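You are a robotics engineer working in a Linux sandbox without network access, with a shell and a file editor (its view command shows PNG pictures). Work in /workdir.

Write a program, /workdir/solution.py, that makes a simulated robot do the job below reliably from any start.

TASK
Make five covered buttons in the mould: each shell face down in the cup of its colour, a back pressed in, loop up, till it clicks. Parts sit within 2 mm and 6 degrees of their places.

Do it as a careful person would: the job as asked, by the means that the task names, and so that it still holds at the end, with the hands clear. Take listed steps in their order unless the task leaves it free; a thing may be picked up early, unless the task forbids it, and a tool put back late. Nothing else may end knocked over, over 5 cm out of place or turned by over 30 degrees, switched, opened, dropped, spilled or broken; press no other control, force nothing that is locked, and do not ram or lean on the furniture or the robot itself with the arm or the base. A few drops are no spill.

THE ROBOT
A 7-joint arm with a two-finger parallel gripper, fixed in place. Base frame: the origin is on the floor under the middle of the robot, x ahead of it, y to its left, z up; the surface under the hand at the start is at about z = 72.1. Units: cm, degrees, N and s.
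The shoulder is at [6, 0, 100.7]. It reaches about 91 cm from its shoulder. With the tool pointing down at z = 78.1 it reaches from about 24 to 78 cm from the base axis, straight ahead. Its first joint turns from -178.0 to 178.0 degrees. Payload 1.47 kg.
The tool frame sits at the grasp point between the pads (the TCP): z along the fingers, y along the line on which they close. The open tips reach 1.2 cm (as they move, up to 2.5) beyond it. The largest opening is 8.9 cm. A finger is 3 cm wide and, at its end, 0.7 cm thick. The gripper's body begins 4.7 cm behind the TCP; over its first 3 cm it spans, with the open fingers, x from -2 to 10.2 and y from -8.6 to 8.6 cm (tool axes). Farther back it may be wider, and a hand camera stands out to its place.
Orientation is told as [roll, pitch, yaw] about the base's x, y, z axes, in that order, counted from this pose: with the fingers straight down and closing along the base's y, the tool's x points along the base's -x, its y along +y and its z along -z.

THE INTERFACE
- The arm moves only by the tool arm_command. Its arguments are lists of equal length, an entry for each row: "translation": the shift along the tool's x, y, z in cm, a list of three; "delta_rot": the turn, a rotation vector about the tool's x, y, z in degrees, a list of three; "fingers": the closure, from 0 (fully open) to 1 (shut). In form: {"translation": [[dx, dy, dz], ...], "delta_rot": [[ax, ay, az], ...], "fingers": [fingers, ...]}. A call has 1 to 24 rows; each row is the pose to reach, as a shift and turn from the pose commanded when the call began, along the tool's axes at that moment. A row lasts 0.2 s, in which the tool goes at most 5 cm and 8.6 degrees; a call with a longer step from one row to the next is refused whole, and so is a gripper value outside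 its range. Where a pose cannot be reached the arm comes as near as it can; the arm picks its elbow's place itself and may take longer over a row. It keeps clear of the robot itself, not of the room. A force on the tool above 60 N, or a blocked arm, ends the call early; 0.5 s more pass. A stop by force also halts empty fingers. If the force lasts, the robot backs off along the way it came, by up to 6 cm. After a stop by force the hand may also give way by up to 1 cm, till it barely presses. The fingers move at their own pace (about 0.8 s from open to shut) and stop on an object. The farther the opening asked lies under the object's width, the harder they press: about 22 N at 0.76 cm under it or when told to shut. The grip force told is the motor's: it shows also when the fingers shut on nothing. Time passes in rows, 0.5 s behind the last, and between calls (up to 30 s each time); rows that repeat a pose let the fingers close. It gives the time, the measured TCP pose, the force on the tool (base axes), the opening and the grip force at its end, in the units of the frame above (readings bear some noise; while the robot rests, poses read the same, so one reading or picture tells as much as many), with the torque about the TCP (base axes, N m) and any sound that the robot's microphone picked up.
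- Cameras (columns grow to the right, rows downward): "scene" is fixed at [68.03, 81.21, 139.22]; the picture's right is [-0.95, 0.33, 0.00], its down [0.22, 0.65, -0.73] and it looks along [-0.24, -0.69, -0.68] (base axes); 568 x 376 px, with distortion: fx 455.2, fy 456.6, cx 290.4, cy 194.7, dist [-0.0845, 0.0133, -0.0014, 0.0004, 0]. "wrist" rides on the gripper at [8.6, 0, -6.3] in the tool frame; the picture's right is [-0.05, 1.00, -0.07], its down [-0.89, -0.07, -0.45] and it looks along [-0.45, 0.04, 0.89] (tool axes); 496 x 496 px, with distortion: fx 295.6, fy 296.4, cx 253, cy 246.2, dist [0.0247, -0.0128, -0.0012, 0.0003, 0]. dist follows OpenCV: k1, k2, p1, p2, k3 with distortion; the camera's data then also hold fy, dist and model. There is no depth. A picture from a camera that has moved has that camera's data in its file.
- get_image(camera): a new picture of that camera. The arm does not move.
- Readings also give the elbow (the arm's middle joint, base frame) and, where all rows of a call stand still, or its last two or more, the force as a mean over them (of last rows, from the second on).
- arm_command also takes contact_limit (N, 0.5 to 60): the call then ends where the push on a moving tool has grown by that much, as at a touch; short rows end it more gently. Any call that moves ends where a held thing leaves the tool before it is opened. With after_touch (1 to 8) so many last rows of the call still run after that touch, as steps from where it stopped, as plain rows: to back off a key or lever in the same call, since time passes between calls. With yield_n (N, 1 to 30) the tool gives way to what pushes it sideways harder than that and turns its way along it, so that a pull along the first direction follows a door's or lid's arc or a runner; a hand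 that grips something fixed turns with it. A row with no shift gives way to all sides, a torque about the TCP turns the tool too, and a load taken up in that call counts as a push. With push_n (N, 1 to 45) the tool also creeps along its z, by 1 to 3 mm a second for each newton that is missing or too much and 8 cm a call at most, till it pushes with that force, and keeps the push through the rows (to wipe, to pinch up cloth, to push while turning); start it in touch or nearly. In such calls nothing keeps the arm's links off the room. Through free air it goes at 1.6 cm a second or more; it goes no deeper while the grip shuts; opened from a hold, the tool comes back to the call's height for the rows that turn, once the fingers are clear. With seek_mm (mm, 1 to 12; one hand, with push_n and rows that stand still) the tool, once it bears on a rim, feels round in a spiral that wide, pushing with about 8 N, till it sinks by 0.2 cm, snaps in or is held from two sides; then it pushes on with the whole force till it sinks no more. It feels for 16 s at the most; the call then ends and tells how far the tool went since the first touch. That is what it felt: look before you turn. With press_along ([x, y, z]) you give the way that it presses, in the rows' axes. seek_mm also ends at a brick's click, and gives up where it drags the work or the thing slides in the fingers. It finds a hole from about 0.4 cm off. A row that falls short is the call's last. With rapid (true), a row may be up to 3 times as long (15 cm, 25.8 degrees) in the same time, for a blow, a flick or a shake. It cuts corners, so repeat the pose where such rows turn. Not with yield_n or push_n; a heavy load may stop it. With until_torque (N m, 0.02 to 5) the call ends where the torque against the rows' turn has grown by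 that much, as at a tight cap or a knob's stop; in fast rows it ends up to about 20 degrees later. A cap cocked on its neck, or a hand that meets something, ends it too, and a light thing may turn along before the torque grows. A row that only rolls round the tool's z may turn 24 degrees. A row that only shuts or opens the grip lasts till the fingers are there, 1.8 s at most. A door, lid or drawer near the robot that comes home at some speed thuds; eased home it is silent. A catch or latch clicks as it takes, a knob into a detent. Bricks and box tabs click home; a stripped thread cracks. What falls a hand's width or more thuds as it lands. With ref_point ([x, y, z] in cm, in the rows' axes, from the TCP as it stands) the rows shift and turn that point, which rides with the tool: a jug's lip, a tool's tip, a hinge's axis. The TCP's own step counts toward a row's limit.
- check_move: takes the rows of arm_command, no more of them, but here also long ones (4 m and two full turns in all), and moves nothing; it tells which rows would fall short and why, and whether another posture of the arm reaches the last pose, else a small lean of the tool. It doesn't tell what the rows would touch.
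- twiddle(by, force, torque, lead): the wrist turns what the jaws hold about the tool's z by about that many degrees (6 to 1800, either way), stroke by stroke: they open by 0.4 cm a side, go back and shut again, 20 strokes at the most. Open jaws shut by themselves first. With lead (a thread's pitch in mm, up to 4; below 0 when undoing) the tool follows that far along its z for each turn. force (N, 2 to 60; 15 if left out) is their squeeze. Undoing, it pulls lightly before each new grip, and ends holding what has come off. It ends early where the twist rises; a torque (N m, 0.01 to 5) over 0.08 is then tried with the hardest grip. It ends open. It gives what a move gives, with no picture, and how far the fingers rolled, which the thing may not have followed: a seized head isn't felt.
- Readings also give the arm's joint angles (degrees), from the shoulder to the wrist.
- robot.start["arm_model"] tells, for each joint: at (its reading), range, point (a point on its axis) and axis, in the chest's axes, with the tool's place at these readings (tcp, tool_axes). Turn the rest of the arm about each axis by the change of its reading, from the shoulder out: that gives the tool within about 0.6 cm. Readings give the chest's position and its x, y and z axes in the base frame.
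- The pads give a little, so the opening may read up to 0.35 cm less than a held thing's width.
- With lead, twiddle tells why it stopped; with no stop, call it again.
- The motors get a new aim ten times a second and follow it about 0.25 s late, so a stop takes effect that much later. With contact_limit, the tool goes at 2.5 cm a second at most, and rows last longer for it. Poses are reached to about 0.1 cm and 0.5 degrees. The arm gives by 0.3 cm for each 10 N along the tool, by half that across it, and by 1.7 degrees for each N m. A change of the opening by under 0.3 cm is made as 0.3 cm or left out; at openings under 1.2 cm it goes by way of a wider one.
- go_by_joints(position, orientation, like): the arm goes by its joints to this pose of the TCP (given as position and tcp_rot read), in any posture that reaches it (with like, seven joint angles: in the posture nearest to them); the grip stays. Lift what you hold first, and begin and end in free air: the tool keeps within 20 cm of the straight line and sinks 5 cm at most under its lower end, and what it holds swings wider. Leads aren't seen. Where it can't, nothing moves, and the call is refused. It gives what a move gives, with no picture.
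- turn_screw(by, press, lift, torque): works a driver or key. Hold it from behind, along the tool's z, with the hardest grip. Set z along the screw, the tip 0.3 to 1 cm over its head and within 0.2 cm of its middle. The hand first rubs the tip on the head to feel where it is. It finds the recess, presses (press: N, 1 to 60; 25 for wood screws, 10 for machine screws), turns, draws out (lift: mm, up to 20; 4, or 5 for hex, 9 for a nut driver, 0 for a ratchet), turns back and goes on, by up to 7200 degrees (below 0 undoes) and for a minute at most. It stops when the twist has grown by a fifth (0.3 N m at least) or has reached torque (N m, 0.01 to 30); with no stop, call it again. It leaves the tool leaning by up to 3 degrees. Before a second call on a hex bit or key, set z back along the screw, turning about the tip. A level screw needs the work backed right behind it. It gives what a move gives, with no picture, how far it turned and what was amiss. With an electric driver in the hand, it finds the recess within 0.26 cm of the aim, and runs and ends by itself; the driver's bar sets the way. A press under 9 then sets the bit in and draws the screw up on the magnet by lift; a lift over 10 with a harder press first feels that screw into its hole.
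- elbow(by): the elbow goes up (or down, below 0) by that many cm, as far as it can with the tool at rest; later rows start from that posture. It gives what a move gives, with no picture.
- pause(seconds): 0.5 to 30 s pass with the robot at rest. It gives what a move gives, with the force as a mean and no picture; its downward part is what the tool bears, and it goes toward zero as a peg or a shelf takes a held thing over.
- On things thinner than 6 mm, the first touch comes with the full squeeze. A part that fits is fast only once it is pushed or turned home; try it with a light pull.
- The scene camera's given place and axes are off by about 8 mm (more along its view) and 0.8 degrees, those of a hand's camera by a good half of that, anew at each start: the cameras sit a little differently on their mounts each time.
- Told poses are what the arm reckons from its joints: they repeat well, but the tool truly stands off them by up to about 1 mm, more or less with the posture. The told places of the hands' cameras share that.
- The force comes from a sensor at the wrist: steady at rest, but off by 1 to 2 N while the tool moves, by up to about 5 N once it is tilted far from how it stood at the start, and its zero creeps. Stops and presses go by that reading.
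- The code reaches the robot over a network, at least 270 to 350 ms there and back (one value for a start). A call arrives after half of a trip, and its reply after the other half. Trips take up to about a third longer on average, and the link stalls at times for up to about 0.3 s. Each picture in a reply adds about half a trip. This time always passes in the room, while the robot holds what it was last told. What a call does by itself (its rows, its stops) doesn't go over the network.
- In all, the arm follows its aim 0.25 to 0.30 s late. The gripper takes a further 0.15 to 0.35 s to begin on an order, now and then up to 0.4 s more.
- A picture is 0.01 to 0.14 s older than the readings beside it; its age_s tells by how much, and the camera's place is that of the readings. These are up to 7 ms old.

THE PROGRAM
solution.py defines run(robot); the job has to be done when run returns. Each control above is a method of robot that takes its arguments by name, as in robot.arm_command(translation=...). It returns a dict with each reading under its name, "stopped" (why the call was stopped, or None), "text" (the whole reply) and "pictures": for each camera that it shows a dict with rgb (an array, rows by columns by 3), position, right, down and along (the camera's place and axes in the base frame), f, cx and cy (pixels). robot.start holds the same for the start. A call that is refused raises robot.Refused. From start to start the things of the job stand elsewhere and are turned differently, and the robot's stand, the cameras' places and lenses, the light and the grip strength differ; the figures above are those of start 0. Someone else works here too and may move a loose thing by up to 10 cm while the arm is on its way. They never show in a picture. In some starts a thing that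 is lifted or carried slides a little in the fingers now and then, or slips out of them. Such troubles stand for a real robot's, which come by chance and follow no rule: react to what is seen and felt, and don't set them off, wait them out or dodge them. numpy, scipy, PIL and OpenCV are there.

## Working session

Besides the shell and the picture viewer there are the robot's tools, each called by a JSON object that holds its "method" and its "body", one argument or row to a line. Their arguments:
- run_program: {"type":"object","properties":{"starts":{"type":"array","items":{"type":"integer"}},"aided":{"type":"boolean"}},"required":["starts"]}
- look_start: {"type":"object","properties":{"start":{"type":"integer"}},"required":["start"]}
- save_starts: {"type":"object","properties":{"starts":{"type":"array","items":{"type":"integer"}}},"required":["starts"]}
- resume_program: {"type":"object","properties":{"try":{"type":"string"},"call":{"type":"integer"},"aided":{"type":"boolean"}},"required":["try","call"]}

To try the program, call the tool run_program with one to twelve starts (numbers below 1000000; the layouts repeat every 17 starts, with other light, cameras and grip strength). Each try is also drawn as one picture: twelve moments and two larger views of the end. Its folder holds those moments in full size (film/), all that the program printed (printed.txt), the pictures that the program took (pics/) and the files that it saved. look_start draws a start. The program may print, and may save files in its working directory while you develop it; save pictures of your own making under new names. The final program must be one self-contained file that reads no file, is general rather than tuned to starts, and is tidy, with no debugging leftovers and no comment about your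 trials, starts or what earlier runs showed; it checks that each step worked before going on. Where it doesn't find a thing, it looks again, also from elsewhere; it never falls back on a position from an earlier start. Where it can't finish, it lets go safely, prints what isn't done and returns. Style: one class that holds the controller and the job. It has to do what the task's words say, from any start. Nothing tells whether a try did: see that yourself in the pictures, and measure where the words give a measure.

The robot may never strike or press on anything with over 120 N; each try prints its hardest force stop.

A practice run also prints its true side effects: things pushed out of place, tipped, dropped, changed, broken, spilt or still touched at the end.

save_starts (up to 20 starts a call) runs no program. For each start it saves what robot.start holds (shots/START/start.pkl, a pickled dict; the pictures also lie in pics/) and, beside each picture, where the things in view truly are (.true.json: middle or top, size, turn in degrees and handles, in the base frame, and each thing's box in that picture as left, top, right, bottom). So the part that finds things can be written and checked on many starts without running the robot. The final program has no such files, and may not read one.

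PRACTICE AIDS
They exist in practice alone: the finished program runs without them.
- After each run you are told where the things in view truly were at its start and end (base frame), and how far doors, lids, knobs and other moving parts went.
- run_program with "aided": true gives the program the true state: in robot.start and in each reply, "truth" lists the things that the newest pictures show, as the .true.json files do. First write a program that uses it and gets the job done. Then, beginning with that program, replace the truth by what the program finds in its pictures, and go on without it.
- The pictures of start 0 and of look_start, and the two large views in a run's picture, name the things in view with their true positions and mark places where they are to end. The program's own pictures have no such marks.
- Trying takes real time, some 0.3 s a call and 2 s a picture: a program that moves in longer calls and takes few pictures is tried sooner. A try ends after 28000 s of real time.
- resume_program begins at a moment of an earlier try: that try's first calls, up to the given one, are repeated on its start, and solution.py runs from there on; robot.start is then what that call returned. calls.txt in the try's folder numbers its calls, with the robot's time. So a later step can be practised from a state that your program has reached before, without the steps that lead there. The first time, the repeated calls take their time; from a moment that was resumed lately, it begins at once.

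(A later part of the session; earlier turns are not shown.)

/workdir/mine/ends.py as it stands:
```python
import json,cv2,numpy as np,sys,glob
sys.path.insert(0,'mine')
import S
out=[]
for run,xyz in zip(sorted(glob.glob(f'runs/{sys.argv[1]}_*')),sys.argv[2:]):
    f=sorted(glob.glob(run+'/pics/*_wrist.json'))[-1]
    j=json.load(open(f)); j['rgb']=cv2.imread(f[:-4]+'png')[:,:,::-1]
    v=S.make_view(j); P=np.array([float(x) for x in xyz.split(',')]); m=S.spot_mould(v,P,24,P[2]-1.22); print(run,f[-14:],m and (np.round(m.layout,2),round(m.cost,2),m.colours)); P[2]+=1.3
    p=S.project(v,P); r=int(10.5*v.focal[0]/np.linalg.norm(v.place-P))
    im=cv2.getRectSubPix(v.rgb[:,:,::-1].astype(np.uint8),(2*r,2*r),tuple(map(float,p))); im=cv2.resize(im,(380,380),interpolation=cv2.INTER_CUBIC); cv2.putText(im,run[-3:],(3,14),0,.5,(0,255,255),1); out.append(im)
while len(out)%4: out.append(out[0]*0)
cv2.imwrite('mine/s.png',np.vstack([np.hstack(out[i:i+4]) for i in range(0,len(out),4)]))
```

View /workdir/mine/s.png

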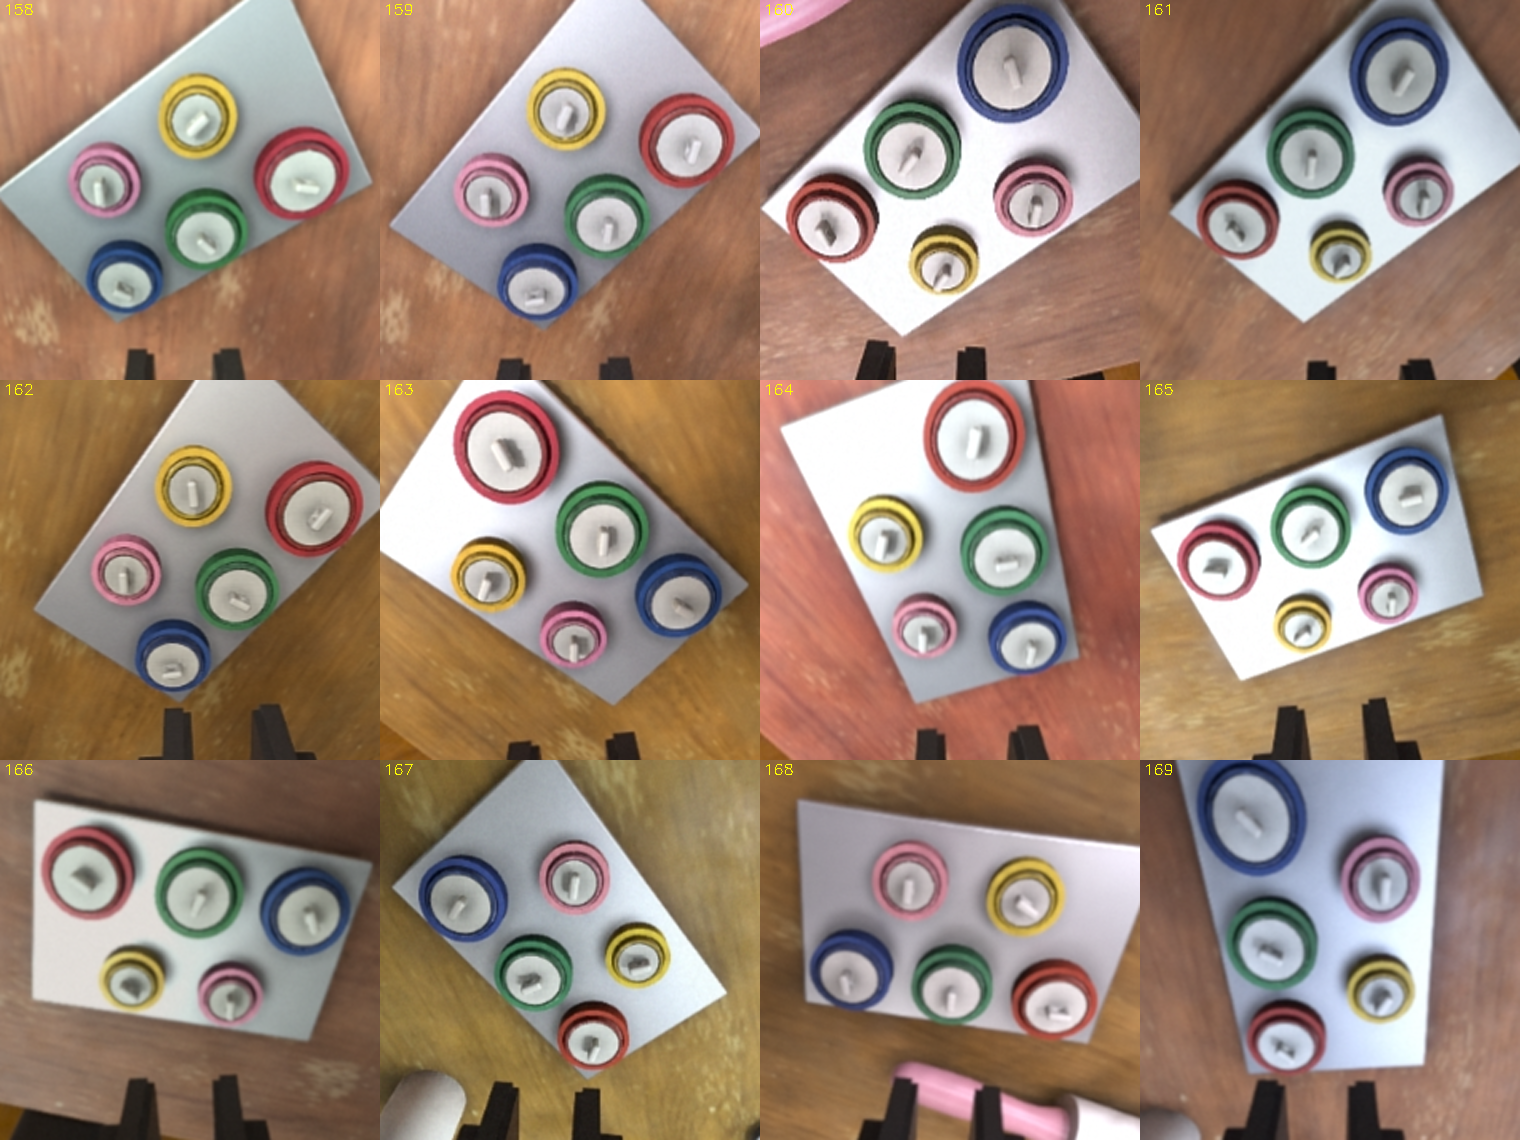

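```bash
cd /workdir && sed -n 1,420p solution.py
```

```text
"""Make five covered buttons: seat each shell in the cup of its colour and snap a back into it.

Lengths are in cm, angles in degrees, forces in N.  A hand pose is [x, y, z, spin, lean]: the point
between the fingertips, the hand's turn about the vertical (0: camera on the side away from the
robot) and its lean about the closing line (above 0: the fingers point toward the camera's side).
The mould's layout is [x, y, yaw, scale].  A part's foot is the middle of the face that belongs
underneath, and its axis points from there to its open side or its loop.
"""
import contextlib
import itertools
from types import SimpleNamespace

import cv2
import numpy as np
from scipy import ndimage
from scipy.optimize import least_squares
from scipy.spatial.transform import Rotation

# The mould and the parts at nominal size; their common scale is measured.
CUP_PLACES = np.array([[-6.0, 2.9], [0.0, 2.9], [6.0, 2.9], [-3.0, -2.9], [3.0, -2.9]])
CUP_SIZES = ("large", "large", "large", "small", "small")
PLATE_HALF = np.array([9.25, 6.0])
PLATE_BARE = np.array([[-7.5, -4.5], [7.5, -4.5], [-7.5, -2.5], [7.5, -2.5], [0.0, -4.8]])
PLATE_TOP, CUP_FLOOR, CUP_TOP = 1.2, 1.8, 2.5
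CUP_RADIUS = {"large": 2.4, "small": 1.95}
SHELL_RADIUS = {"large": 1.9, "small": 1.45}
SHELL_FLOOR, SHELL_TOP, SHELL_WALL = 0.6, 1.1, 0.3
DISC_TOP, LOOP_TOP, LOOP_HALF = 0.45, 1.65, np.array([0.6, 0.19])
METAL = {("shell", "large"): (1.4, 0.65), ("shell", "small"): (0.95, 0.65),  # radius and height of the bare disc
         ("back", "large"): (1.63, DISC_TOP), ("back", "small"): (1.18, DISC_TOP)}
BODY_TOP = {"shell": SHELL_TOP, "back": DISC_TOP}
# A part's round body: the height of its middle, half that of its wall, and the rounding of its edges.
DRUM = {"shell": (0.6, 0.29, 0.23), "back": (0.33, 0.08, 0.1)}
SEAT = {"shell": CUP_FLOOR, "back": CUP_FLOOR + SHELL_FLOOR}  # where a part's foot is to rest
PAINT = {"red": (185, 55, 60), "green": (60, 125, 75), "blue": (45, 70, 135),
         "yellow": (225, 185, 60), "pink": (225, 135, 165)}
COLOURS = {"large": ("red", "green", "blue"), "small": ("yellow", "pink")}

TABLE_ABOUT = 72.1  # a first guess; the height is then seen and felt
TALLEST = 25.0  # of the things that stand near the work
FULL_OPENING = 8.9
TIP_REACH = 2.5
# Sections through a finger: the distance behind its tip, half its width, and its thickness.
FINGER_SECTIONS = ((0.0, 1.3, 0.65), (1.5, 1.5, 0.95), (4.0, 1.5, 1.4), (5.0, 1.6, 2.4), (8.0, 1.8, 5.0))
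FINGER_HALF = 1.4
RIM_GRIP, LOOP_GRIP, WALL_GRIP = 0.48, 0.87, 0.4  # how far the fingertips reach down past the top of what they hold
HOVER = 6.5
SURVEY_HEIGHT = TALLEST + 3.5
# Distance from the shoulder, bearing from the mould's, and lean.
SURVEY_STOPS = ((42, -18, 25), (52, -42, 25), (74, -40, 30), (62, -22, 28), (77, -18, 36), (74, 0, 30),
                (77, 18, 36), (62, 22, 28), (74, 40, 30), (52, 42, 25), (42, 18, 25))
SPINS = np.arange(-150.0, 151, 5)
LEANS = np.arange(-45.0, 71, 5)
PAD_SHIFTS = 0.35 * np.arange(-3, 4)  # across the width of the fingers
POINTING_DOWN = np.diag([-1.0, 1.0, -1.0])
UP = np.array([0.0, 0.0, 1.0])


# ---------------------------------------------------------------- geometry

def unit(v):
    return v / np.maximum(np.linalg.norm(v, axis=-1, keepdims=True), 1e-9)


def wrap(angle, period=360.0):
    return (angle + period / 2) % period - period / 2


def heading(angle):
    """Level unit vectors at these angles."""
    a = np.radians(angle)
    return np.stack([np.cos(a), np.sin(a), np.zeros_like(a)], -1)


def turned(xy, angle):
    """Plane vectors turned by an angle."""
    c, s = np.cos(np.radians(angle)), np.sin(np.radians(angle))
    return np.stack([c * xy[..., 0] - s * xy[..., 1], s * xy[..., 0] + c * xy[..., 1]], -1)


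def at_height(xy, z):
    xy = np.asarray(xy, float)
    return np.concatenate([xy, np.broadcast_to(z, xy.shape[:-1])[..., None]], -1)


def raised(pose, height):
    return pose + [0.0, 0.0, height, 0.0, 0.0]


def spokes(count):
    return heading(np.arange(count) * 360.0 / count)


def grid(*axes):
    """All combinations of the values, along a last axis."""
    return np.stack(np.meshgrid(*axes, indexing="ij"), -1)


def steps(most, count):
    """All rows of so many whole numbers from -most to most."""
    return grid(*[np.arange(-most, most + 1)] * count).reshape(-1, count)


def frame(axis):
    """Axes, as columns, of which this is the third."""
    across = unit(np.cross(axis, np.eye(3)[np.abs(axis).argmin()]))
    return np.column_stack([across, np.cross(axis, across), axis])


def tilt(axis):
    return np.degrees(np.arctan2(np.hypot(axis[0], axis[1]), axis[2]))


def turn_matrix(vector):
    return Rotation.from_rotvec(vector, degrees=True).as_matrix()


def tool_axes(tcp_rot):
    return Rotation.from_euler("xyz", tcp_rot, degrees=True).as_matrix() @ POINTING_DOWN


def tip_reach(opening):
    """How far the fingertips lie beyond the TCP; they swing on links of 5.5 cm."""
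    return TIP_REACH - 5.5 + np.sqrt(5.5 ** 2 - (opening / 2 - 0.9) ** 2)


def batches(rows):
    """Rows split into as many calls as they need."""
    return np.array_split(rows, -(-len(rows) // 24))


def lean_cost(lean):
    return 0.003 * np.abs(lean) + 0.0004 * (lean - 35).clip(0) ** 2 + 0.001 * (lean + 30).clip(None, 0) ** 2


def righting_costs(slant):
    """The cost of each lean for setting down a part that the hand holds at this slant."""
    left = np.abs(wrap(np.asarray(slant)[..., None] - LEANS))
    return lean_cost(LEANS) + 0.025 * left + 0.001 * (left - 45).clip(0) ** 2


# ---------------------------------------------------------------- pictures

def make_view(picture, reading=None):
    """A picture with its camera; with the arm's reading, the hand in it is masked."""
    axes = np.array([picture["right"], picture["down"], picture["along"]], float).T
    view = SimpleNamespace(
        rgb=np.asarray(picture["rgb"], np.float32),
        told_place=np.array(picture["position"], float),
        told_axes=Rotation.from_matrix(axes).as_matrix(),
        focal=np.array([picture["f"], picture.get("fy", picture["f"])]),
        middle=np.array([picture["cx"], picture["cy"]]),
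        dist=np.array(picture.get("dist", np.zeros(5)), float),
        cast=np.zeros(3), cups=None)
    remount(view, np.zeros(6))
    view.open = np.ones(view.rgb.shape[:2], np.uint8)
    if reading is not None:
        view.tcp, view.tool = np.array(reading["position"], float), tool_axes(reading["tcp_rot"])
        view.opening = max(reading["gripper_width"], 0.0)
        mask_hand(view, 0.5)
    return view


def mask_hand(view, margin):
    """Mark where the fingers and the palm hide the scene."""
    tip = tip_reach(view.opening) + margin
    solids = [[[x * (half + margin), side * (view.opening / 2 + y), tip - behind]
               for behind, half, thick in pair for x in (-1, 1) for y in (-margin, thick + margin)]
              for side in (-1, 1) for pair in zip(FINGER_SECTIONS, FINGER_SECTIONS[1:])]
    solids.append([[x, y, margin - 4.7] for x in (-3.8, 3.8) for y in (-6.0, 6.0)])
    view.open[:] = 1
    for corners in solids:
        mask_solid(view, view.tcp + np.array(corners) @ view.tool.T)


def mask_solid(view, corners):
    cv2.fillConvexPoly(view.open, cv2.convexHull(np.rint(project(view, corners)).astype(np.int32)), 0)


def remount(view, mount):
    """Correct the camera's told pose by a shift and a turn in its own axes."""
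    view.place = view.told_place + view.told_axes @ mount[:3]
    view.axes = view.told_axes @ turn_matrix(mount[3:])


def project(view, points):
    """Pixels of points; those behind or far beside the camera land outside the picture."""
    q = (points - view.place) @ view.axes
    depth = np.maximum(q[..., 2], 1e-3)
    x, y = np.clip(q[..., 0] / depth, -1.6, 1.6), np.clip(q[..., 1] / depth, -1.6, 1.6)
    r = x * x + y * y
    k1, k2, p1, p2, k3 = view.dist
    gain = 1 + r * (k1 + r * (k2 + r * k3))
    bent = np.stack([x * gain + 2 * p1 * x * y + p2 * (r + 2 * x * x),
                     y * gain + p1 * (r + 2 * y * y) + 2 * p2 * x * y], -1)
    return bent * view.focal + view.middle


def colours_at(view, pixels):
    """Colours at an array of pixels, rows by columns by 2."""
    return cv2.remap(view.rgb, pixels.astype(np.float32), None, cv2.INTER_CUBIC,
                     borderMode=cv2.BORDER_REPLICATE).clip(0, 255)


def mask_at(mask, pixels):
    """A mask's values at pixels, false outside the picture."""
    u, v = np.rint(pixels[..., 0]).astype(int), np.rint(pixels[..., 1]).astype(int)
    inside = (u >= 0) & (v >= 0) & (u < mask.shape[1]) & (v < mask.shape[0])
    return inside & (mask[v * inside, u * inside] > 0)


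def in_sight(view, points, pixels):
    """Whether points show at their pixels, or are hidden by the hand or, where these are marked, by the cups."""
    hidden = view.cups and mask_at(view.cups.mask, pixels) & (points[..., 2] < view.cups.height)
    return mask_at(view.open, pixels) & np.logical_not(hidden)


def grain(view, place):
    """The length that a pixel covers on a level surface."""
    return np.linalg.norm(view.place - place) ** 2 / (view.place[2] - place[2]) / view.focal[0]


def plan_view(view, centre, half, z, step):
    """The picture laid onto a level plane: its points, their colours and which are in sight."""
    line = np.arange(-round(half / step), round(half / step) + 1) * step
    xy = grid(centre[0] + line, centre[1] + line)
    pixels = project(view, at_height(xy, z))
    return xy, colours_at(view, pixels), mask_at(view.open, pixels)


def tint(rgb):
    """Colour without brightness; a colour cast adds a constant to it."""
    level = np.log(np.asarray(rgb, np.float32) + 10.0)
    return level - level.mean(-1, keepdims=True)


def tint_misses(tints, models, palest):
    """How far tints lie from each model, which may look washed out down to a share of itself."""
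    depth = (tints @ models.T / (models ** 2).sum(1)).clip(palest, 1.15)
    return np.linalg.norm(tints[..., None, :] - depth[..., None] * models, axis=-1)


def paint_misses(tints, palest):
    return tint_misses(tints, tint(list(PAINT.values())), palest)


def shine(rgb):
    """High where a colour is light and grey, like bare metal."""
    return 2 * rgb.min(-1) - rgb.max(-1)


def peaks(score, spacing, least, most):
    """Indices of the highest local maxima of a map."""
    found = np.argwhere((score == ndimage.maximum_filter(score, spacing)) & (score > least))
    return [tuple(i) for i in found[np.argsort(-score[tuple(found.T)])[:most]]]


# ---------------------------------------------------------------- outlines

def ring(view, centre, radius, side=0, metal=False, axes=np.eye(3)):
    """A circle that shows as an edge: all round, on the camera's side (1) or the far side (-1)."""
    return SimpleNamespace(view=view, centre=centre, radius=radius, side=side, metal=metal, axes=axes)


def ring_pixels(circle, outward, extra=0.0):
    return project(circle.view, circle.centre + (circle.radius + extra) * outward @ circle.axes.T)


def find_edges(circle, reach):
    """The sharpest change of colour within reach of each visible point of a ring."""
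    view, outward = circle.view, spokes(60)
    points = circle.centre + circle.radius * outward @ circle.axes.T
    toward, pixels = unit(view.place - points) @ circle.axes, project(view, points)
    wanted = in_sight(view, points, pixels)
    if circle.side:
        wanted &= circle.side * (outward * toward).sum(1) > 0.15 * circle.side
    tangents = np.roll(pixels, -1, 0) - np.roll(pixels, 1, 0)
    normals = unit(tangents[:, ::-1] * [-1, 1])
    span = np.maximum(((ring_pixels(circle, outward, reach) - pixels) * normals).sum(1), 1.5)
    line = pixels[:, None] + (normals * span[:, None])[:, None] * np.linspace(-1, 1, 41)[:, None]
    inside, outside = (colours_at(view, line + step * normals[:, None]) for step in (-0.75, 0.75))
    change = shine(inside) - shine(outside) if circle.metal else np.linalg.norm(inside - outside, axis=-1)
    best = change.argmax(1)
    good = wanted & (best % 40 > 0) & (change.max(1) > 10)
    return SimpleNamespace(outward=outward[good], pixels=line[good, best[good]], normals=normals[good],
                           wanted=wanted.sum())


def fit_rings(rings_at, guess, spread, reaches, first=None):
    """Adjust values till their rings lie on edges; also tells which share of the outline does."""
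    def misses(change):
        return np.concatenate([((ring_pixels(circle, edge.outward) - edge.pixels) * edge.normals).sum(1)
                               for circle, edge in zip(rings_at(guess + change * spread), edges)])

    def strain(change, slack):
        return np.concatenate([slack * np.arcsinh(misses(change) / slack), change])

    change = np.zeros(len(guess))
    for reach in reaches:
        edges = [find_edges(circle, reach) for circle in first or rings_at(guess + change * spread)]
        for slack in (30.0, 1.0, 0.3) if first else (0.2 + reach,):
            change = least_squares(strain, change, args=(slack,), method="lm", ftol=1e-4).x
        first = None
    return guess + change * spread, (np.abs(misses(change)) < 0.8).sum() / max(sum(edge.wanted for edge in edges), 30)


# ---------------------------------------------------------------- the mould

def cup_places(layout):
    """The cups' middles for a mould's [x, y, yaw, scale], or for a row of these."""
    return layout[..., None, :2] + turned(CUP_PLACES * layout[..., 3, None, None], layout[..., 2:3])


def mould_rings(view, table, layout):
    """The rims and feet of the cups."""
    return [ring(view, at_height(place, table + height * layout[3]), CUP_RADIUS[size] * layout[3], side)
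            for place, size in zip(cup_places(layout), CUP_SIZES) for height, side in ((CUP_TOP, 0), (PLATE_TOP, 1))]


def mark_cups(view, table, layout):
    """Note where the cups hide what lies lower than their rims."""
    top = table + CUP_TOP * layout[3]
    view.cups = SimpleNamespace(mask=np.zeros_like(view.open), height=top - 0.5)
    for place, size in zip(cup_places(layout), CUP_SIZES):
        rim = project(view, at_height(place, top) + (CUP_RADIUS[size] * layout[3] + 0.1) * spokes(40))
        cv2.fillConvexPoly(view.cups.mask, np.rint(rim).astype(np.int32), 1)


def spot_mould(view, centre, half, table):
    """Find the five painted cups on their grey plate roughly; None if they don't show."""
    rims = np.concatenate([place + (CUP_RADIUS[size] - 0.55) * spokes(8)[:, :2]
                           for place, size in zip(CUP_PLACES, CUP_SIZES)])
    probes = np.concatenate([rims, PLATE_BARE])
    heights = table + np.repeat([CUP_TOP, PLATE_TOP], [len(rims), len(PLATE_BARE)])
    orders = [a + b for a in itertools.permutations(COLOURS["large"])
              for b in itertools.permutations(COLOURS["small"])]
    order_index = np.array([[list(PAINT).index(name) for name in order] for order in orders])

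    def best_of(layouts):
        xy = layouts[:, None, :2] + turned(probes * layouts[:, 3, None, None], layouts[:, 2:3])
        pixels = project(view, at_height(xy, heights))
        tints, seen = tint(colours_at(view, pixels)), mask_at(view.open, pixels)
        plate = tints[:, len(rims):]
        cast = np.median(plate, axis=1, keepdims=True).clip(-0.12, 0.12)
        misses = np.minimum(paint_misses(tints[:, :len(rims)] - cast, 0.7) / paint_misses(np.zeros(3), 0.7), 1.0)
        misses[~seen[:, :len(rims)]] = 0.7
        costs = misses.reshape(-1, 5, 8, 5).mean(2)[:, np.arange(5), order_index].mean(-1)
        costs += 0.4 * np.linalg.norm(plate - cast, axis=-1).clip(0, 0.4).mean(1, keepdims=True)
        best, order = np.unravel_index(costs.argmin(), costs.shape)
        return SimpleNamespace(layout=layouts[best], colours=orders[order], cost=costs[best, order])

    xy, colours, seen = plan_view(view, centre, half, table + CUP_TOP, 0.5)
    tints = tint(colours)
    blueness = cv2.GaussianBlur((tints[..., 2] - tints[..., :2].max(-1)).clip(0) * seen, (0, 0), 3)
    found = []
    for peak in peaks(blueness, 9, 0.06, 12):
        mould = best_of(np.array([[*(xy[peak] - turned(place * scale, yaw)), yaw, scale] for place in CUP_PLACES[:3]
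                                  for yaw in range(0, 360, 5) for scale in (0.9, 1.0, 1.1)]))
        for stride in (1.0, 0.6, 0.3):
            mould = best_of(mould.layout + steps(1, 4) * [0.6, 0.6, 4.0, 0.04] * stride)
        found.append(mould)
    return min((mould for mould in found if mould.cost < 0.5), key=lambda m: m.cost, default=None)


def colour_cast(views, table, layout):
    """The tint that the camera gives the grey plate."""
    points = at_height(layout[:2] + turned(PLATE_BARE * layout[3], layout[2]), table + PLATE_TOP)[None]
    colours = np.concatenate([colours_at(view, project(view, points))[mask_at(view.open, project(view, points))]
                              for view in views])
    return np.median(tint(colours[colours.max(1) <= np.median(colours.max(1))]), axis=0)


def outline_mould(view, table, layout):
    """Refine a rough layout by the cups' outlines; also tells which share of them fits."""
    outward = spokes(16)[:, :2]
    radii = np.array([CUP_RADIUS[size] for size in CUP_SIZES])[:, None, None]
    near = (view.place[:2] - cup_places(layout)) @ outward.T > radii[..., 0]
    for stride in (0.25, 0.15, 0.08):
        layouts = layout + steps(2, 4) * [1.0, 1.0, 7.0, 0.1] * stride
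        scales = layouts[:, 3, None, None]
        inside, outside = (
            tint(colours_at(view, project(view, at_height(
                cup_places(layouts)[:, :, None] + (radii * scales[..., None] + gap) * outward,
                table + np.where(near, PLATE_TOP, CUP_TOP) * scales)).reshape(len(layouts), -1, 2)))
            for gap in (-stride, stride))
        layout = layouts[np.linalg.norm(inside - outside, axis=-1).clip(0, 0.5).sum(1).argmax()]
    return fit_rings(lambda x: mould_rings(view, table, x), layout, [2.0, 2.0, 20.0, 0.3], (0.15, 0.1))


# ---------------------------------------------------------------- the parts

def spot_discs(view, centre, half, z, scale):
    """Middles of round pieces of metal at this height, each with its roundness."""
    step = 0.15
    xy, colours, seen = plan_view(view, centre, half, z, step)
    colours = cv2.GaussianBlur(colours, (0, 0), 0.8)
    slope = np.stack(np.gradient(shine(colours)), -1) * seen[..., None]
    slope /= np.linalg.norm(slope, axis=-1, keepdims=True) + 1.0 + 0.06 * colours.max(-1, keepdims=True)
    offsets = grid(*[np.arange(-14, 15) * step] * 2)
    score = np.zeros(seen.shape)
    for radius, _ in METAL.values():
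        band = np.exp(-0.5 * ((np.linalg.norm(offsets, axis=-1) - radius * scale) / 0.1) ** 2)
        kernel = -unit(offsets) * (band / band.sum())[..., None]
        score = np.maximum(score, sum(cv2.filter2D(slope[..., i], -1, kernel[..., i]) for i in range(2)))
    return [(xy[i], score[i]) for i in peaks(score, 17, 0.45, 25)]


def name_part(view, xy, roundness, floor, scale):
    """Measure the disc at a place and tell which part it belongs to; None if to none."""
    def disc(x, height):
        return [ring(view, at_height(x[:2], floor + height * scale), x[2] * scale, metal=True)]

    def profile(middle, radii, height):
        points = at_height(middle, floor + height * scale) + scale * radii[:, None, None] * spokes(48)
        pixels = project(view, points)
        seen = mask_at(view.open, pixels[-1])
        return np.median(colours_at(view, pixels)[:, seen if seen.any() else ~seen], axis=1)

    radii = np.arange(0.75, 1.96, 0.025)
    for _ in range(2):
```

{"method": "run_program", "body": {
  "starts": [170,171,172,173,174,175,176,177,178,179,180,181]
}}

```text
start 170: the program ran to its end; ended at 497 s after 236 calls; force stops 0; side effects: none; picture: runs/044_start170/film.png
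truly, at the start (base frame, cm): red button shell middle [59.7, 2.6, 72.7], turned -14.0 degrees; green button shell middle [51.5, 8.7, 72.7], turned -134.0 degrees; blue button shell middle [46.9, 16.5, 72.7], turned 132.0 degrees; yellow button shell middle [80.0, -2.7, 72.7], turned -27.0 degrees; pink button shell middle [42.5, 39.3, 72.7], turned 126.0 degrees; large button back middle [51.1, 48.0, 72.9], turned -22.0 degrees; large button back middle [43.2, 30.9, 72.9], turned 33.0 degrees; large button back middle [63.0, -5.6, 72.9], turned 10.0 degrees; small button back middle [66.8, 9.8, 72.9], turned 168.0 degrees; small button back middle [79.4, 21.8, 72.9], turned 168.0 degrees; grey button shell middle [37.0, 33.0, 72.7], turned 117.0 degrees; button mould middle [59.8, 20.6, 73.3], turned -48.0 degrees; lint roller middle [68.3, 35.6, 74.6], turned 87.0 degrees
truly, at the end (base frame, cm): red button shell middle [57.9, 26.8, 74.4], turned 123.0 degrees; green button shell middle [61.8, 22.4, 74.4], turned 1.0 degrees; blue button shell middle [65.7, 18.0, 74.4], turned 127.0 degrees; yellow button shell middle [55.6, 20.9, 74.4], turned -5.0 degrees; pink button shell middle [59.6, 16.4, 74.4], turned 95.0 degrees; large button back middle [61.8, 22.4, 75.3], turned -49.0 degrees; large button back middle [57.9, 26.8, 75.3], turned -98.0 degrees; large button back middle [65.7, 18.0, 75.3], turned 31.0 degrees; small button back middle [55.6, 20.9, 75.3], turned -178.0 degrees; small button back middle [59.6, 16.4, 75.3], turned 147.0 degrees; button mould middle [59.8, 20.6, 73.3], turned -48.0 degrees; lint roller middle [68.3, 35.6, 74.6], turned 87.0 degrees; grey button shell middle [37.0, 33.0, 72.7], turned 117.0 degrees; small green basket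 middle [92.9, 6.7, 74.9], turned 124.0 degrees

start 171: the program ran to its end; ended at 674 s after 305 calls; force stops 0; side effects: none; picture: runs/044_start171/film.png
truly, at the start (base frame, cm): red button shell middle [47.6, 10.7, 72.6], turned 171.0 degrees; green button shell middle [56.5, 1.2, 72.6], turned 81.0 degrees; blue button shell middle [45.4, 59.3, 72.6], turned -119.0 degrees; yellow button shell middle [41.3, 18.1, 72.6], turned 121.0 degrees; pink button shell middle [39.6, 59.7, 72.6], turned -16.0 degrees; large button back middle [67.7, 8.4, 72.8], turned -155.0 degrees; large button back middle [36.7, 35.9, 72.8], turned 70.0 degrees; large button back middle [52.0, 5.9, 72.8], turned 21.0 degrees; small button back middle [69.1, 26.6, 72.8], turned 84.0 degrees; small button back middle [44.7, 41.5, 72.8], turned -137.0 degrees; button mould middle [50.9, 28.9, 73.3], turned -46.0 degrees
truly, at the end (base frame, cm): red button shell middle [48.7, 35.2, 74.4], turned -164.0 degrees; green button shell middle [52.9, 30.9, 74.4], turned 111.0 degrees; blue button shell middle [57.1, 26.5, 74.4], turned -120.0 degrees; yellow button shell middle [46.5, 28.9, 74.4], turned 132.0 degrees; pink button shell middle [50.8, 24.6, 74.4], turned 176.0 degrees; large button back middle [57.1, 26.5, 75.3], turned -91.0 degrees; large button back middle [48.7, 35.2, 75.3], turned 62.0 degrees; large button back middle [52.9, 30.9, 75.3], turned 47.0 degrees; small button back middle [46.5, 28.9, 75.4], turned 98.0 degrees; small button back middle [50.8, 24.6, 75.4], turned 29.0 degrees; button mould middle [50.9, 28.9, 73.3], turned -46.0 degrees; lint roller middle [56.4, 51.2, 82.7], turned 104.0 degrees; grey button shell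 middle [30.0, 42.5, 72.6], turned 171.0 degrees; small green basket middle [82.6, 5.1, 74.8], turned 121.0 degrees
Trouble: the fingers missed the part
Trouble: the part slipped out of the fingers

start 172: the program ran to its end; ended at 574 s after 266 calls; force stops 0; side effects: none; picture: runs/044_start172/film.png
truly, at the start (base frame, cm): red button shell middle [30.4, 62.1, 72.9], turned -172.0 degrees; green button shell middle [33.2, 39.5, 72.9], turned -120.0 degrees; blue button shell middle [42.9, 34.0, 72.9], turned 101.0 degrees; yellow button shell middle [10.8, 54.7, 72.9], turned -172.0 degrees; pink button shell middle [24.8, 63.5, 72.9], turned 115.0 degrees; large button back middle [63.3, 32.0, 73.2], turned 66.0 degrees; large button back middle [65.7, 51.0, 73.2], turned 147.0 degrees; large button back middle [36.1, 76.1, 73.2], turned -72.0 degrees; small button back middle [59.8, 46.6, 73.2], turned -62.0 degrees; small button back middle [26.6, 43.2, 73.2], turned -64.0 degrees; grey button shell middle [21.2, 51.6, 72.9], turned 90.0 degrees
truly, at the end (base frame, cm): red button shell middle [40.2, 52.4, 74.6], turned 176.0 degrees; green button shell middle [45.2, 49.8, 74.6], turned -125.0 degrees; blue button shell middle [50.4, 47.4, 74.6], turned 106.0 degrees; yellow button shell middle [40.2, 46.2, 74.6], turned 157.0 degrees; pink button shell middle [45.3, 43.6, 74.6], turned 88.0 degrees; large button back middle [40.2, 52.4, 75.5], turned 107.0 degrees; large button back middle [50.4, 47.4, 75.5], turned 177.0 degrees; large button back middle [45.2, 49.8, 75.5], turned -179.0 degrees; small button back middle [40.2, 46.2, 75.5], turned -47.0 degrees; small button back middle [45.3, 43.6, 75.5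], turned -82.0 degrees; button mould middle [44.1, 47.5, 73.6], turned -27.0 degrees; lint roller middle [48.3, 64.4, 74.9], turned 131.0 degrees; grey button shell middle [21.2, 51.6, 72.9], turned 90.0 degrees
Trouble: the fingers missed the part

start 173: the program ran to its end; ended at 546 s after 240 calls; force stops 0; side effects: none; picture: runs/044_start173/film.png
truly, at the start (base frame, cm): red button shell middle [24.7, 44.9, 72.6], turned 37.0 degrees; green button shell middle [58.7, 36.6, 72.6], turned -178.0 degrees; blue button shell middle [77.5, 27.9, 72.6], turned 177.0 degrees; yellow button shell middle [46.8, 67.5, 72.6], turned -34.0 degrees; pink button shell middle [34.3, 33.3, 72.6], turned 105.0 degrees; large button back middle [72.5, 25.6, 72.8], turned 135.0 degrees; large button back middle [58.1, 27.4, 72.8], turned 31.0 degrees; large button back middle [61.1, 43.1, 72.8], turned -59.0 degrees; small button back middle [41.4, 30.9, 72.8], turned 157.0 degrees; small button back middle [31.8, 54.1, 72.8], turned -12.0 degrees; grey button shell middle [21.2, 50.8, 72.6], turned 133.0 degrees; button mould middle [46.5, 45.3, 73.2], turned -3.0 degrees; lint roller middle [45.0, 59.8, 82.4], turned 157.0 degrees
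truly, at the end (base frame, cm): red button shell middle [40.9, 48.2, 74.3], turned 23.0 degrees; green button shell middle [46.6, 47.9, 74.3], turned -174.0 degrees; blue button shell middle [52.2, 47.7, 74.3], turned -152.0 degrees; yellow button shell middle [43.5, 42.7, 74.3], turned -68.0 degrees; pink button shell middle [49.1, 42.3, 74.3], turned 103.0 degrees; large button back middle [46.6, 47.9, 75.1], turned 139.0 degrees; large button back middle [40.9, 48.2, 75.1], turned 24.0 degrees; large button back middle [52.2, 47.7, 75.1], turned -51.0 degrees; small button back middle [43.5, 42.7, 75.1], turned 165.0 degrees; small button back middle [49.1, 42.3, 75.1], turned -33.0 degrees; button mould middle [46.5, 45.3, 73.2], turned -3.0 degrees; lint roller middle [45.0, 59.8, 82.4], turned 157.0 degrees; grey button shell middle [21.2, 50.8, 72.6], turned 133.0 degrees; small green basket middle [81.9, 41.5, 75.1], turned 173.0 degrees

start 174: the program ran to its end; ended at 456 s after 217 calls; force stops 0; side effects: none; picture: runs/044_start174/film.png
truly, at the start (base frame, cm): red button shell middle [62.6, 15.1, 71.5], turned -77.0 degrees; green button shell middle [39.8, 42.5, 71.5], turned 171.0 degrees; blue button shell middle [32.0, 31.3, 71.5], turned -27.0 degrees; yellow button shell middle [75.2, 7.5, 71.5], turned 128.0 degrees; pink button shell middle [33.5, 54.4, 71.5], turned -11.0 degrees; large button back middle [41.7, 21.2, 71.8], turned 46.0 degrees; large button back middle [32.8, 46.4, 71.8], turned -138.0 degrees; large button back middle [67.4, 30.7, 71.8], turned -146.0 degrees; small button back middle [49.2, 12.5, 71.8], turned 149.0 degrees; small button back middle [31.0, 36.9, 71.8], turned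 114.0 degrees; grey button shell middle [25.2, 38.3, 71.5], turned 154.0 degrees
truly, at the end (base frame, cm): red button shell middle [45.5, 36.5, 73.2], turned -51.0 degrees; green button shell middle [50.6, 34.3, 73.2], turned 156.0 degrees; blue button shell middle [55.8, 32.1, 73.2], turned -44.0 degrees; yellow button shell middle [46.0, 30.4, 73.2], turned 160.0 degrees; pink button shell middle [51.1, 28.3, 73.2], turned -42.0 degrees; large button back middle [45.5, 36.5, 74.1], turned 60.0 degrees; large button back middle [50.6, 34.3, 74.1], turned -161.0 degrees; large button back middle [55.8, 32.1, 74.1], turned -140.0 degrees; small button back middle [46.0, 30.4, 74.1], turned 170.0 degrees; small button back middle [51.1, 28.3, 74.1], turned 89.0 degrees; button mould middle [49.6, 31.9, 72.2], turned -23.0 degrees; lint roller middle [56.6, 49.1, 73.8], turned 143.0 degrees; grey button shell middle [25.2, 38.3, 71.5], turned 154.0 degrees; small green basket middle [81.9, 21.5, 73.9], turned 170.0 degrees

start 175: the program ran to its end; ended at 540 s after 250 calls; force stops 0; side effects: none; picture: runs/044_start175/film.png
truly, at the start (base frame, cm): red button shell middle [37.1, 30.2, 73.5], turned -143.0 degrees; green button shell middle [43.4, 45.1, 73.5], turned -4.0 degrees; blue button shell middle [37.8, 50.0, 73.5], turned 40.0 degrees; yellow button shell middle [64.7, 11.3, 73.5], turned -36.0 degrees; pink button shell middle [33.1, 20.8, 73.5], turned 114.0 degrees; large button back middle [72.1, -4.1, 73.8], turned 179.0 degrees; large button back middle [28.1, 44.3, 73.8], turned 68.0 degrees; large button back middle [54.8, 4.9, 73.8], turned 3.0 degrees; small button back middle [51.5, -0.3, 73.8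], turned -123.0 degrees; small button back middle [73.1, 1.6, 73.8], turned -46.0 degrees; button mould middle [52.8, 22.0, 74.2], turned -102.0 degrees
truly, at the end (base frame, cm): red button shell middle [56.8, 27.2, 75.3], turned -160.0 degrees; green button shell middle [55.5, 21.3, 75.3], turned -32.0 degrees; blue button shell middle [54.2, 15.6, 75.3], turned 15.0 degrees; yellow button shell middle [50.5, 25.5, 75.3], turned -18.0 degrees; pink button shell middle [49.3, 19.7, 75.3], turned 101.0 degrees; large button back middle [54.2, 15.6, 76.2], turned 178.0 degrees; large button back middle [55.5, 21.3, 76.2], turned 32.0 degrees; large button back middle [56.8, 27.2, 76.2], turned 25.0 degrees; small button back middle [50.5, 25.5, 76.2], turned -92.0 degrees; small button back middle [49.3, 19.7, 76.2], turned -68.0 degrees; button mould middle [52.8, 22.0, 74.2], turned -102.0 degrees; lint roller middle [60.5, 38.6, 75.5], turned 151.0 degrees; grey button shell middle [29.0, 32.5, 73.5], turned 98.0 degrees; small green basket middle [89.0, 3.7, 75.9], turned 135.0 degrees

start 176: the program ran to its end; ended at 405 s after 190 calls; force stops 0; side effects: none; picture: runs/044_start176/film.png
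truly, at the start (base frame, cm): red button shell middle [21.9, 47.0, 73.3], turned 127.0 degrees; green button shell middle [40.8, 12.4, 73.3], turned -112.0 degrees; blue button shell middle [30.3, 57.0, 73.3], turned 148.0 degrees; yellow button shell middle [50.4, 29.8, 73.3], turned 133.0 degrees; pink button shell middle [26.6, 25.1, 73.3], turned -10.0 degrees; large button back middle [21.5, 40.1, 73.6], turned 156.0 degrees; large button back middle [43.6, 7.8, 73.6], turned -135.0 degrees; large button back middle [19.6, 54.1, 73.6], turned -5.0 degrees; small button back middle [48.1, 18.6, 73.6], turned -84.0 degrees; small button back middle [39.8, 60.0, 73.6], turned -19.0 degrees; button mould middle [36.2, 35.2, 74.0], turned -73.0 degrees; grey button shell middle [13.7, 44.4, 73.3], turned 161.0 degrees; lint roller middle [46.1, 47.3, 75.2], turned 145.0 degrees
truly, at the end (base frame, cm): red button shell middle [37.1, 41.6, 75.1], turned 110.0 degrees; green button shell middle [38.8, 35.9, 75.1], turned -85.0 degrees; blue button shell middle [40.5, 30.2, 75.1], turned 123.0 degrees; yellow button shell middle [32.5, 37.1, 75.1], turned 153.0 degrees; pink button shell middle [34.2, 31.5, 75.1], turned -12.0 degrees; large button back middle [37.1, 41.6, 76.0], turned 139.0 degrees; large button back middle [40.5, 30.2, 76.0], turned -105.0 degrees; large button back middle [38.8, 35.9, 76.0], turned -34.0 degrees; small button back middle [32.5, 37.1, 76.0], turned -53.0 degrees; small button back middle [34.2, 31.5, 76.0], turned -34.0 degrees; button mould middle [36.2, 35.2, 74.0], turned -73.0 degrees; lint roller middle [46.1, 47.3, 75.2], turned 145.0 degrees; grey button shell middle [13.7, 44.4, 73.3], turned 161.0 degrees; small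 green basket middle [68.3, 21.8, 76.0], turned 111.0 degrees

start 177: the program ran to its end; ended at 567 s after 258 calls; force stops 0; side effects: none; picture: runs/044_start177/film.png
truly, at the start (base frame, cm): red button shell middle [20.1, 50.6, 72.5], turned 58.0 degrees; green button shell middle [57.8, 52.1, 72.5], turned 82.0 degrees; blue button shell middle [51.4, 38.6, 72.5], turned 47.0 degrees; yellow button shell middle [47.1, 31.6, 72.5], turned -139.0 degrees; pink button shell middle [27.9, 77.9, 72.5], turned -67.0 degrees; large button back middle [60.0, 25.3, 72.8], turned -154.0 degrees; large button back middle [24.5, 44.4, 72.8], turned 61.0 degrees; large button back middle [18.1, 70.6, 72.8], turned 55.0 degrees; small button back middle [41.8, 36.5, 72.8], turned -12.0 degrees; small button back middle [57.8, 29.9, 72.8], turned 41.0 degrees; grey button shell middle [15.1, 57.2, 72.5], turned -167.0 degrees; button mould middle [40.3, 50.5, 73.2], turned -17.0 degrees; lint roller middle [39.7, 64.8, 74.6], turned 149.0 degrees
truly, at the end (base frame, cm): red button shell middle [35.0, 55.2, 74.4], turned -75.0 degrees; green button shell middle [41.2, 53.3, 74.4], turned 89.0 degrees; blue button shell middle [47.3, 51.5, 74.4], turned -24.0 degrees; yellow button shell middle [36.3, 48.3, 74.4], turned -151.0 degrees; pink button shell middle [42.4, 46.5, 74.4], turned -144.0 degrees; large button back middle [47.3, 51.5, 75.4], turned -125.0 degrees; large button back middle [35.0, 55.2, 75.4], turned 42.0 degrees; large button back middle [41.2, 53.3, 75.4], turned -13.0 degrees; small button back middle [36.3, 48.3, 75.4], turned 0.0 degrees; small button back middle [42.4, 46.5, 75.4], turned 112.0 degrees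; button mould middle [40.3, 50.5, 73.2], turned -17.0 degrees; lint roller middle [39.7, 64.8, 74.6], turned 149.0 degrees; grey button shell middle [15.1, 57.2, 72.5], turned -167.0 degrees; small green basket middle [70.5, 44.2, 74.9], turned 166.0 degrees

start 178: the program ran to its end; ended at 464 s after 215 calls; force stops 0; side effects: none; picture: runs/044_start178/film.png
truly, at the start (base frame, cm): red button shell middle [46.4, 8.5, 71.7], turned 131.0 degrees; green button shell middle [59.4, 13.9, 71.7], turned -12.0 degrees; blue button shell middle [37.6, 41.0, 71.7], turned 128.0 degrees; yellow button shell middle [28.7, 26.2, 71.7], turned 126.0 degrees; pink button shell middle [36.4, 21.8, 71.7], turned 118.0 degrees; large button back middle [60.7, -8.3, 72.0], turned 103.0 degrees; large button back middle [38.3, 54.9, 72.0], turned -46.0 degrees; large button back middle [29.4, 49.2, 72.0], turned -139.0 degrees; small button back middle [55.9, 17.1, 72.0], turned 111.0 degrees; small button back middle [71.2, 4.1, 72.0], turned 139.0 degrees; button mould middle [47.1, 26.3, 72.4], turned -61.0 degrees
truly, at the end (base frame, cm): red button shell middle [46.7, 32.4, 73.4], turned 160.0 degrees; green button shell middle [49.3, 27.6, 73.4], turned 7.0 degrees; blue button shell middle [52.0, 22.6, 73.4], turned 102.0 degrees; yellow button shell middle [43.3, 27.4, 73.4], turned 113.0 degrees; pink button shell middle [46.0, 22.5, 73.4], turned 119.0 degrees; large button back middle [52.0, 22.6, 74.2], turned 137.0 degrees; large button back middle [49.3, 27.6, 74.2], turned -37.0 degrees; large button back middle [46.7, 32.4, 74.2], turned -166.0 degrees; small button back middle [43.3, 27.4, 74.2], turned 127.0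 degrees; small button back middle [46.0, 22.5, 74.2], turned 165.0 degrees; button mould middle [47.1, 26.3, 72.4], turned -61.0 degrees; lint roller middle [50.0, 45.8, 73.6], turned 159.0 degrees; grey button shell middle [22.6, 35.2, 71.7], turned 116.0 degrees; small green basket middle [81.5, 10.8, 74.1], turned 148.0 degrees

start 179: the program ran to its end; ended at 507 s after 247 calls; force stops 0; side effects: none; picture: runs/044_start179/film.png
truly, at the start (base frame, cm): red button shell middle [39.8, 50.0, 71.5], turned -143.0 degrees; green button shell middle [56.5, 19.9, 71.5], turned -52.0 degrees; blue button shell middle [67.1, 7.2, 71.5], turned 137.0 degrees; yellow button shell middle [37.2, 32.2, 71.5], turned -128.0 degrees; pink button shell middle [33.2, 64.5, 71.5], turned -45.0 degrees; large button back middle [23.5, 52.9, 71.8], turned -114.0 degrees; large button back middle [43.5, 23.5, 71.8], turned 92.0 degrees; large button back middle [62.6, 18.8, 71.8], turned -124.0 degrees; small button back middle [42.2, 60.3, 71.8], turned -4.0 degrees; small button back middle [65.4, 28.7, 71.8], turned 144.0 degrees; button mould middle [49.5, 38.0, 72.2], turned -65.0 degrees; grey button shell middle [29.3, 49.3, 71.5], turned 100.0 degrees; lint roller middle [58.1, 56.7, 73.5], turned -177.0 degrees
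truly, at the end (base frame, cm): red button shell middle [49.4, 44.5, 73.3], turned -152.0 degrees; green button shell middle [51.9, 39.2, 73.3], turned -46.0 degrees; blue button shell middle [54.5, 33.9, 73.3], turned -166.0 degrees; yellow button shell middle [45.6, 39.5, 73.3], turned -131.0 degrees; pink button shell middle [48.0, 34.1, 73.3], turned -52.0 degrees; large button back middle [51.9, 39.2, 74.2], turned -143.0 degrees; large button back middle [49.4, 44.5, 74.2], turned 106.0 degrees; large button back middle [54.5, 33.9, 74.2], turned -107.0 degrees; small button back middle [48.0, 34.1, 74.2], turned -26.0 degrees; small button back middle [45.6, 39.5, 74.2], turned 162.0 degrees; button mould middle [49.5, 38.0, 72.2], turned -65.0 degrees; lint roller middle [58.1, 56.7, 73.5], turned -177.0 degrees; grey button shell middle [29.3, 49.3, 71.5], turned 100.0 degrees; small green basket middle [85.3, 20.4, 74.2], turned 130.0 degrees
Trouble: the part slipped out of the fingers
Trouble: the part slipped out of the fingers

start 180: the program ran to its end; ended at 523 s after 235 calls; force stops 0; side effects: none; picture: runs/044_start180/film.png
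truly, at the start (base frame, cm): red button shell middle [65.3, 21.9, 71.8], turned 179.0 degrees; green button shell middle [26.9, 49.4, 71.8], turned 167.0 degrees; blue button shell middle [28.8, 29.3, 71.8], turned 167.0 degrees; yellow button shell middle [13.2, 45.2, 71.8], turned 4.0 degrees; pink button shell middle [71.1, 31.9, 71.8], turned -121.0 degrees; large button back middle [59.3, 24.3, 72.1], turned -68.0 degrees; large button back middle [38.2, 45.6, 72.1], turned 123.0 degrees; large button back middle [45.7, 13.9, 72.1], turned -30.0 degrees; small button back middle [63.1, 29.7, 72.1], turned 72.0 degrees; small button back middle [62.7, 10.8, 72.1], turned -98.0 degrees; grey button shell middle [23.9, 36.3, 71.8], turned 166.0 degrees; button mould middle [46.2, 30.0, 72.5], turned -26.0 degrees; lint roller middle [52.0, 44.8, 73.7], turned 117.0 degrees
truly, at the end (base frame, cm): red button shell middle [42.1, 35.1, 73.6], turned -161.0 degrees; green button shell middle [47.5, 32.5, 73.6], turned 138.0 degrees; blue button shell middle [52.7, 29.9, 73.6], turned 156.0 degrees; yellow button shell middle [42.3, 28.7, 73.6], turned -39.0 degrees; pink button shell middle [47.5, 26.1, 73.6], turned -129.0 degrees; large button back middle [42.1, 35.1, 74.5], turned -50.0 degrees; large button back middle [47.5, 32.5, 74.5], turned 104.0 degrees; large button back middle [52.7, 29.9, 74.5], turned -17.0 degrees; small button back middle [42.3, 28.7, 74.5], turned 82.0 degrees; small button back middle [47.5, 26.1, 74.5], turned -75.0 degrees; button mould middle [46.2, 30.0, 72.5], turned -26.0 degrees; lint roller middle [52.0, 44.8, 73.7], turned 117.0 degrees; grey button shell middle [23.9, 36.3, 71.8], turned 166.0 degrees; small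 green basket middle [80.6, 17.6, 74.3], turned 143.0 degrees

start 181: the program ran to its end; ended at 423 s after 205 calls; force stops 0; side effects: none; picture: runs/044_start181/film.png
truly, at the start (base frame, cm): red button shell middle [34.2, 55.7, 72.1], turned 118.0 degrees; green button shell middle [42.5, 18.2, 72.1], turned 0.0 degrees; blue button shell middle [51.8, 48.5, 72.1], turned 43.0 degrees; yellow button shell middle [50.7, 5.5, 72.1], turned -26.0 degrees; pink button shell middle [48.2, 38.8, 72.1], turned 58.0 degrees; large button back middle [48.0, 18.6, 72.3], turned 103.0 degrees; large button back middle [59.5, 0.0, 72.3], turned 10.0 degrees; large button back middle [70.0, 0.4, 72.3], turned -106.0 degrees; small button back middle [62.5, 7.8, 72.3], turned 78.0 degrees; small button back middle [65.9, 10.4, 72.3], turned -116.0 degrees; grey button shell middle [34.1, 36.4, 72.1], turned -176.0 degrees
truly, at the end (base frame, cm): red button shell middle [56.5, 30.1, 73.8], turned 38.0 degrees; green button shell middle [58.9, 24.8, 73.8], turned 29.0 degrees; blue button shell middle [61.3, 19.6, 73.8], turned 21.0 degrees; yellow button shell middle [52.8, 25.1, 73.8], turned -4.0 degrees; pink button shell middle [55.1, 19.9, 73.8], turned 47.0 degrees; large button back middle [56.5, 30.1, 74.6], turned 91.0 degrees; large button back middle [58.9, 24.8, 74.6], turned 21.0 degrees; large button back middle [61.3, 19.6, 74.6], turned -88.0 degrees; small button back middle [55.1, 19.9, 74.6], turned 93.0 degrees; small button back middle [52.8, 25.1, 74.6], turned -99.0 degrees; button mould middle [56.5, 23.7, 72.7], turned -65.0 degrees; lint roller middle [66.1, 36.2, 82.4], turned 137.0 degrees; grey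 button shell middle [34.1, 36.4, 72.1], turned -176.0 degrees; small green basket middle [89.5, 7.4, 74.5], turned 119.0 degrees
```

```bash
cd /workdir && python3 mine/ends.py 044 59.8,20.6,73.3 50.9,28.9,73.3 44.1,47.5,73.6 46.5,45.3,73.2 49.6,31.9,72.2 52.8,22,74.2 36.2,35.2,74 40.3,50.5,73.2 47.1,26.3,72.4 49.5,38,72.2 46.2,30,72.5 56.5,23.7,72.7; ls runs/044_start171; for d in runs/043_* runs/044_*; do echo "$d clicks: $(grep -ci click $d/calls.txt) printed: $(tr '\n' '|' < $d/printed.txt)"; done; head -5 runs/044_start171/calls.txt | cut -c1-300; cmp solution.py mine/final_v4.py && echo same
```

```text
runs/044_start170 277_wrist.json (array([ 59.62,  20.25, 311.6 ,   0.98]), np.float64(0.33), ('red', 'green', 'blue', 'yellow', 'pink'))
runs/044_start171 352_wrist.json (array([ 50.73,  29.13, 313.6 ,   0.95]), np.float64(0.46), ('red', 'green', 'blue', 'yellow', 'pink'))
runs/044_start172 307_wrist.json (array([ 43.68,  47.88, 332.6 ,   0.96]), np.float64(0.28), ('red', 'green', 'blue', 'yellow', 'pink'))
runs/044_start173 282_wrist.json (array([ 46.81,  44.77, 357.6 ,   0.95]), np.float64(0.16), ('red', 'green', 'blue', 'yellow', 'pink'))
runs/044_start174 257_wrist.json (array([ 49.55,  31.33, 336.4 ,   0.98]), np.float64(0.24), ('red', 'green', 'blue', 'yellow', 'pink'))
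runs/044_start175 293_wrist.json (array([ 52.68,  22.25, 256.6 ,   0.98]), np.float64(0.35), ('red', 'green', 'blue', 'yellow', 'pink'))
runs/044_start176 226_wrist.json (array([ 35.64,  35.85, 286.  ,   1.  ]), np.float64(0.34), ('red', 'green', 'blue', 'yellow', 'pink'))
runs/044_start177 300_wrist.json (array([ 40.46,  50.69, 342.6 ,   1.08]), np.float64(0.28), ('red', 'green', 'blue', 'yellow', 'pink'))
runs/044_start178 255_wrist.json (array([ 47.18,  26.17, 298.4 ,   0.96]), np.float64(0.27), ('red', 'green', 'blue', 'yellow', 'pink'))
runs/044_start179 287_wrist.json (array([ 48.99,  38.37, 293.8 ,   0.98]), np.float64(0.39), ('red', 'green', 'blue', 'yellow', 'pink'))
runs/044_start180 276_wrist.json (array([ 46.69,  30.29, 334.8 ,   0.98]), np.float64(0.22), ('red', 'green', 'blue', 'yellow', 'pink'))
runs/044_start181 243_wrist.json (array([ 56.64,  23.43, 294.8 ,   0.95]), np.float64(0.22), ('red', 'green', 'blue', 'yellow', 'pink'))
calls.txt
film
film.png
pics
printed.txt
solution.py
runs/043_start158 clicks: 0 printed: 
runs/043_start159 clicks: 0 printed: 
runs/043_start160 clicks: 0 printed: Trouble: the part slipped out of the fingers|Trouble: the part slipped out of the fingers|
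runs/043_start161 clicks: 0 printed: Trouble: the part slipped out of the fingers|
runs/043_start162 clicks: 0 printed: Trouble: the fingers missed the part|
runs/043_start163 clicks: 0 printed: 
runs/043_start164 clicks: 0 printed: 
runs/043_start165 clicks: 0 printed: Trouble: the fingers missed the part|
runs/043_start166 clicks: 0 printed: Trouble: the part slipped out of the fingers|Trouble: the part slipped out of the fingers|Trouble: the part slipped out of the fingers|
runs/043_start167 clicks: 0 printed: Trouble: the part slipped out of the fingers|
runs/043_start168 clicks: 0 printed: Trouble: the part slipped out of the fingers|
runs/043_start169 clicks: 0 printed: Trouble: the fingers missed the part|
runs/044_start170 clicks: 0 printed: 
runs/044_start171 clicks: 0 printed: Trouble: the fingers missed the part|Trouble: the part slipped out of the fingers|
runs/044_start172 clicks: 0 printed: Trouble: the fingers missed the part|
runs/044_start173 clicks: 0 printed: 
runs/044_start174 clicks: 0 printed: 
runs/044_start175 clicks: 0 printed: 
runs/044_start176 clicks: 0 printed: 
runs/044_start177 clicks: 0 printed: 
runs/044_start178 clicks: 0 printed: 
runs/044_start179 clicks: 0 printed: Trouble: the part slipped out of the fingers|Trouble: the part slipped out of the fingers|
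runs/044_start180 clicks: 0 printed: 
runs/044_start181 clicks: 0 printed: 
1 1.4 s arm_command
2 5.2 s go_by_joints
3 6.7 s arm_command
4 7.1 s get_image
5 9.4 s arm_command
same
```

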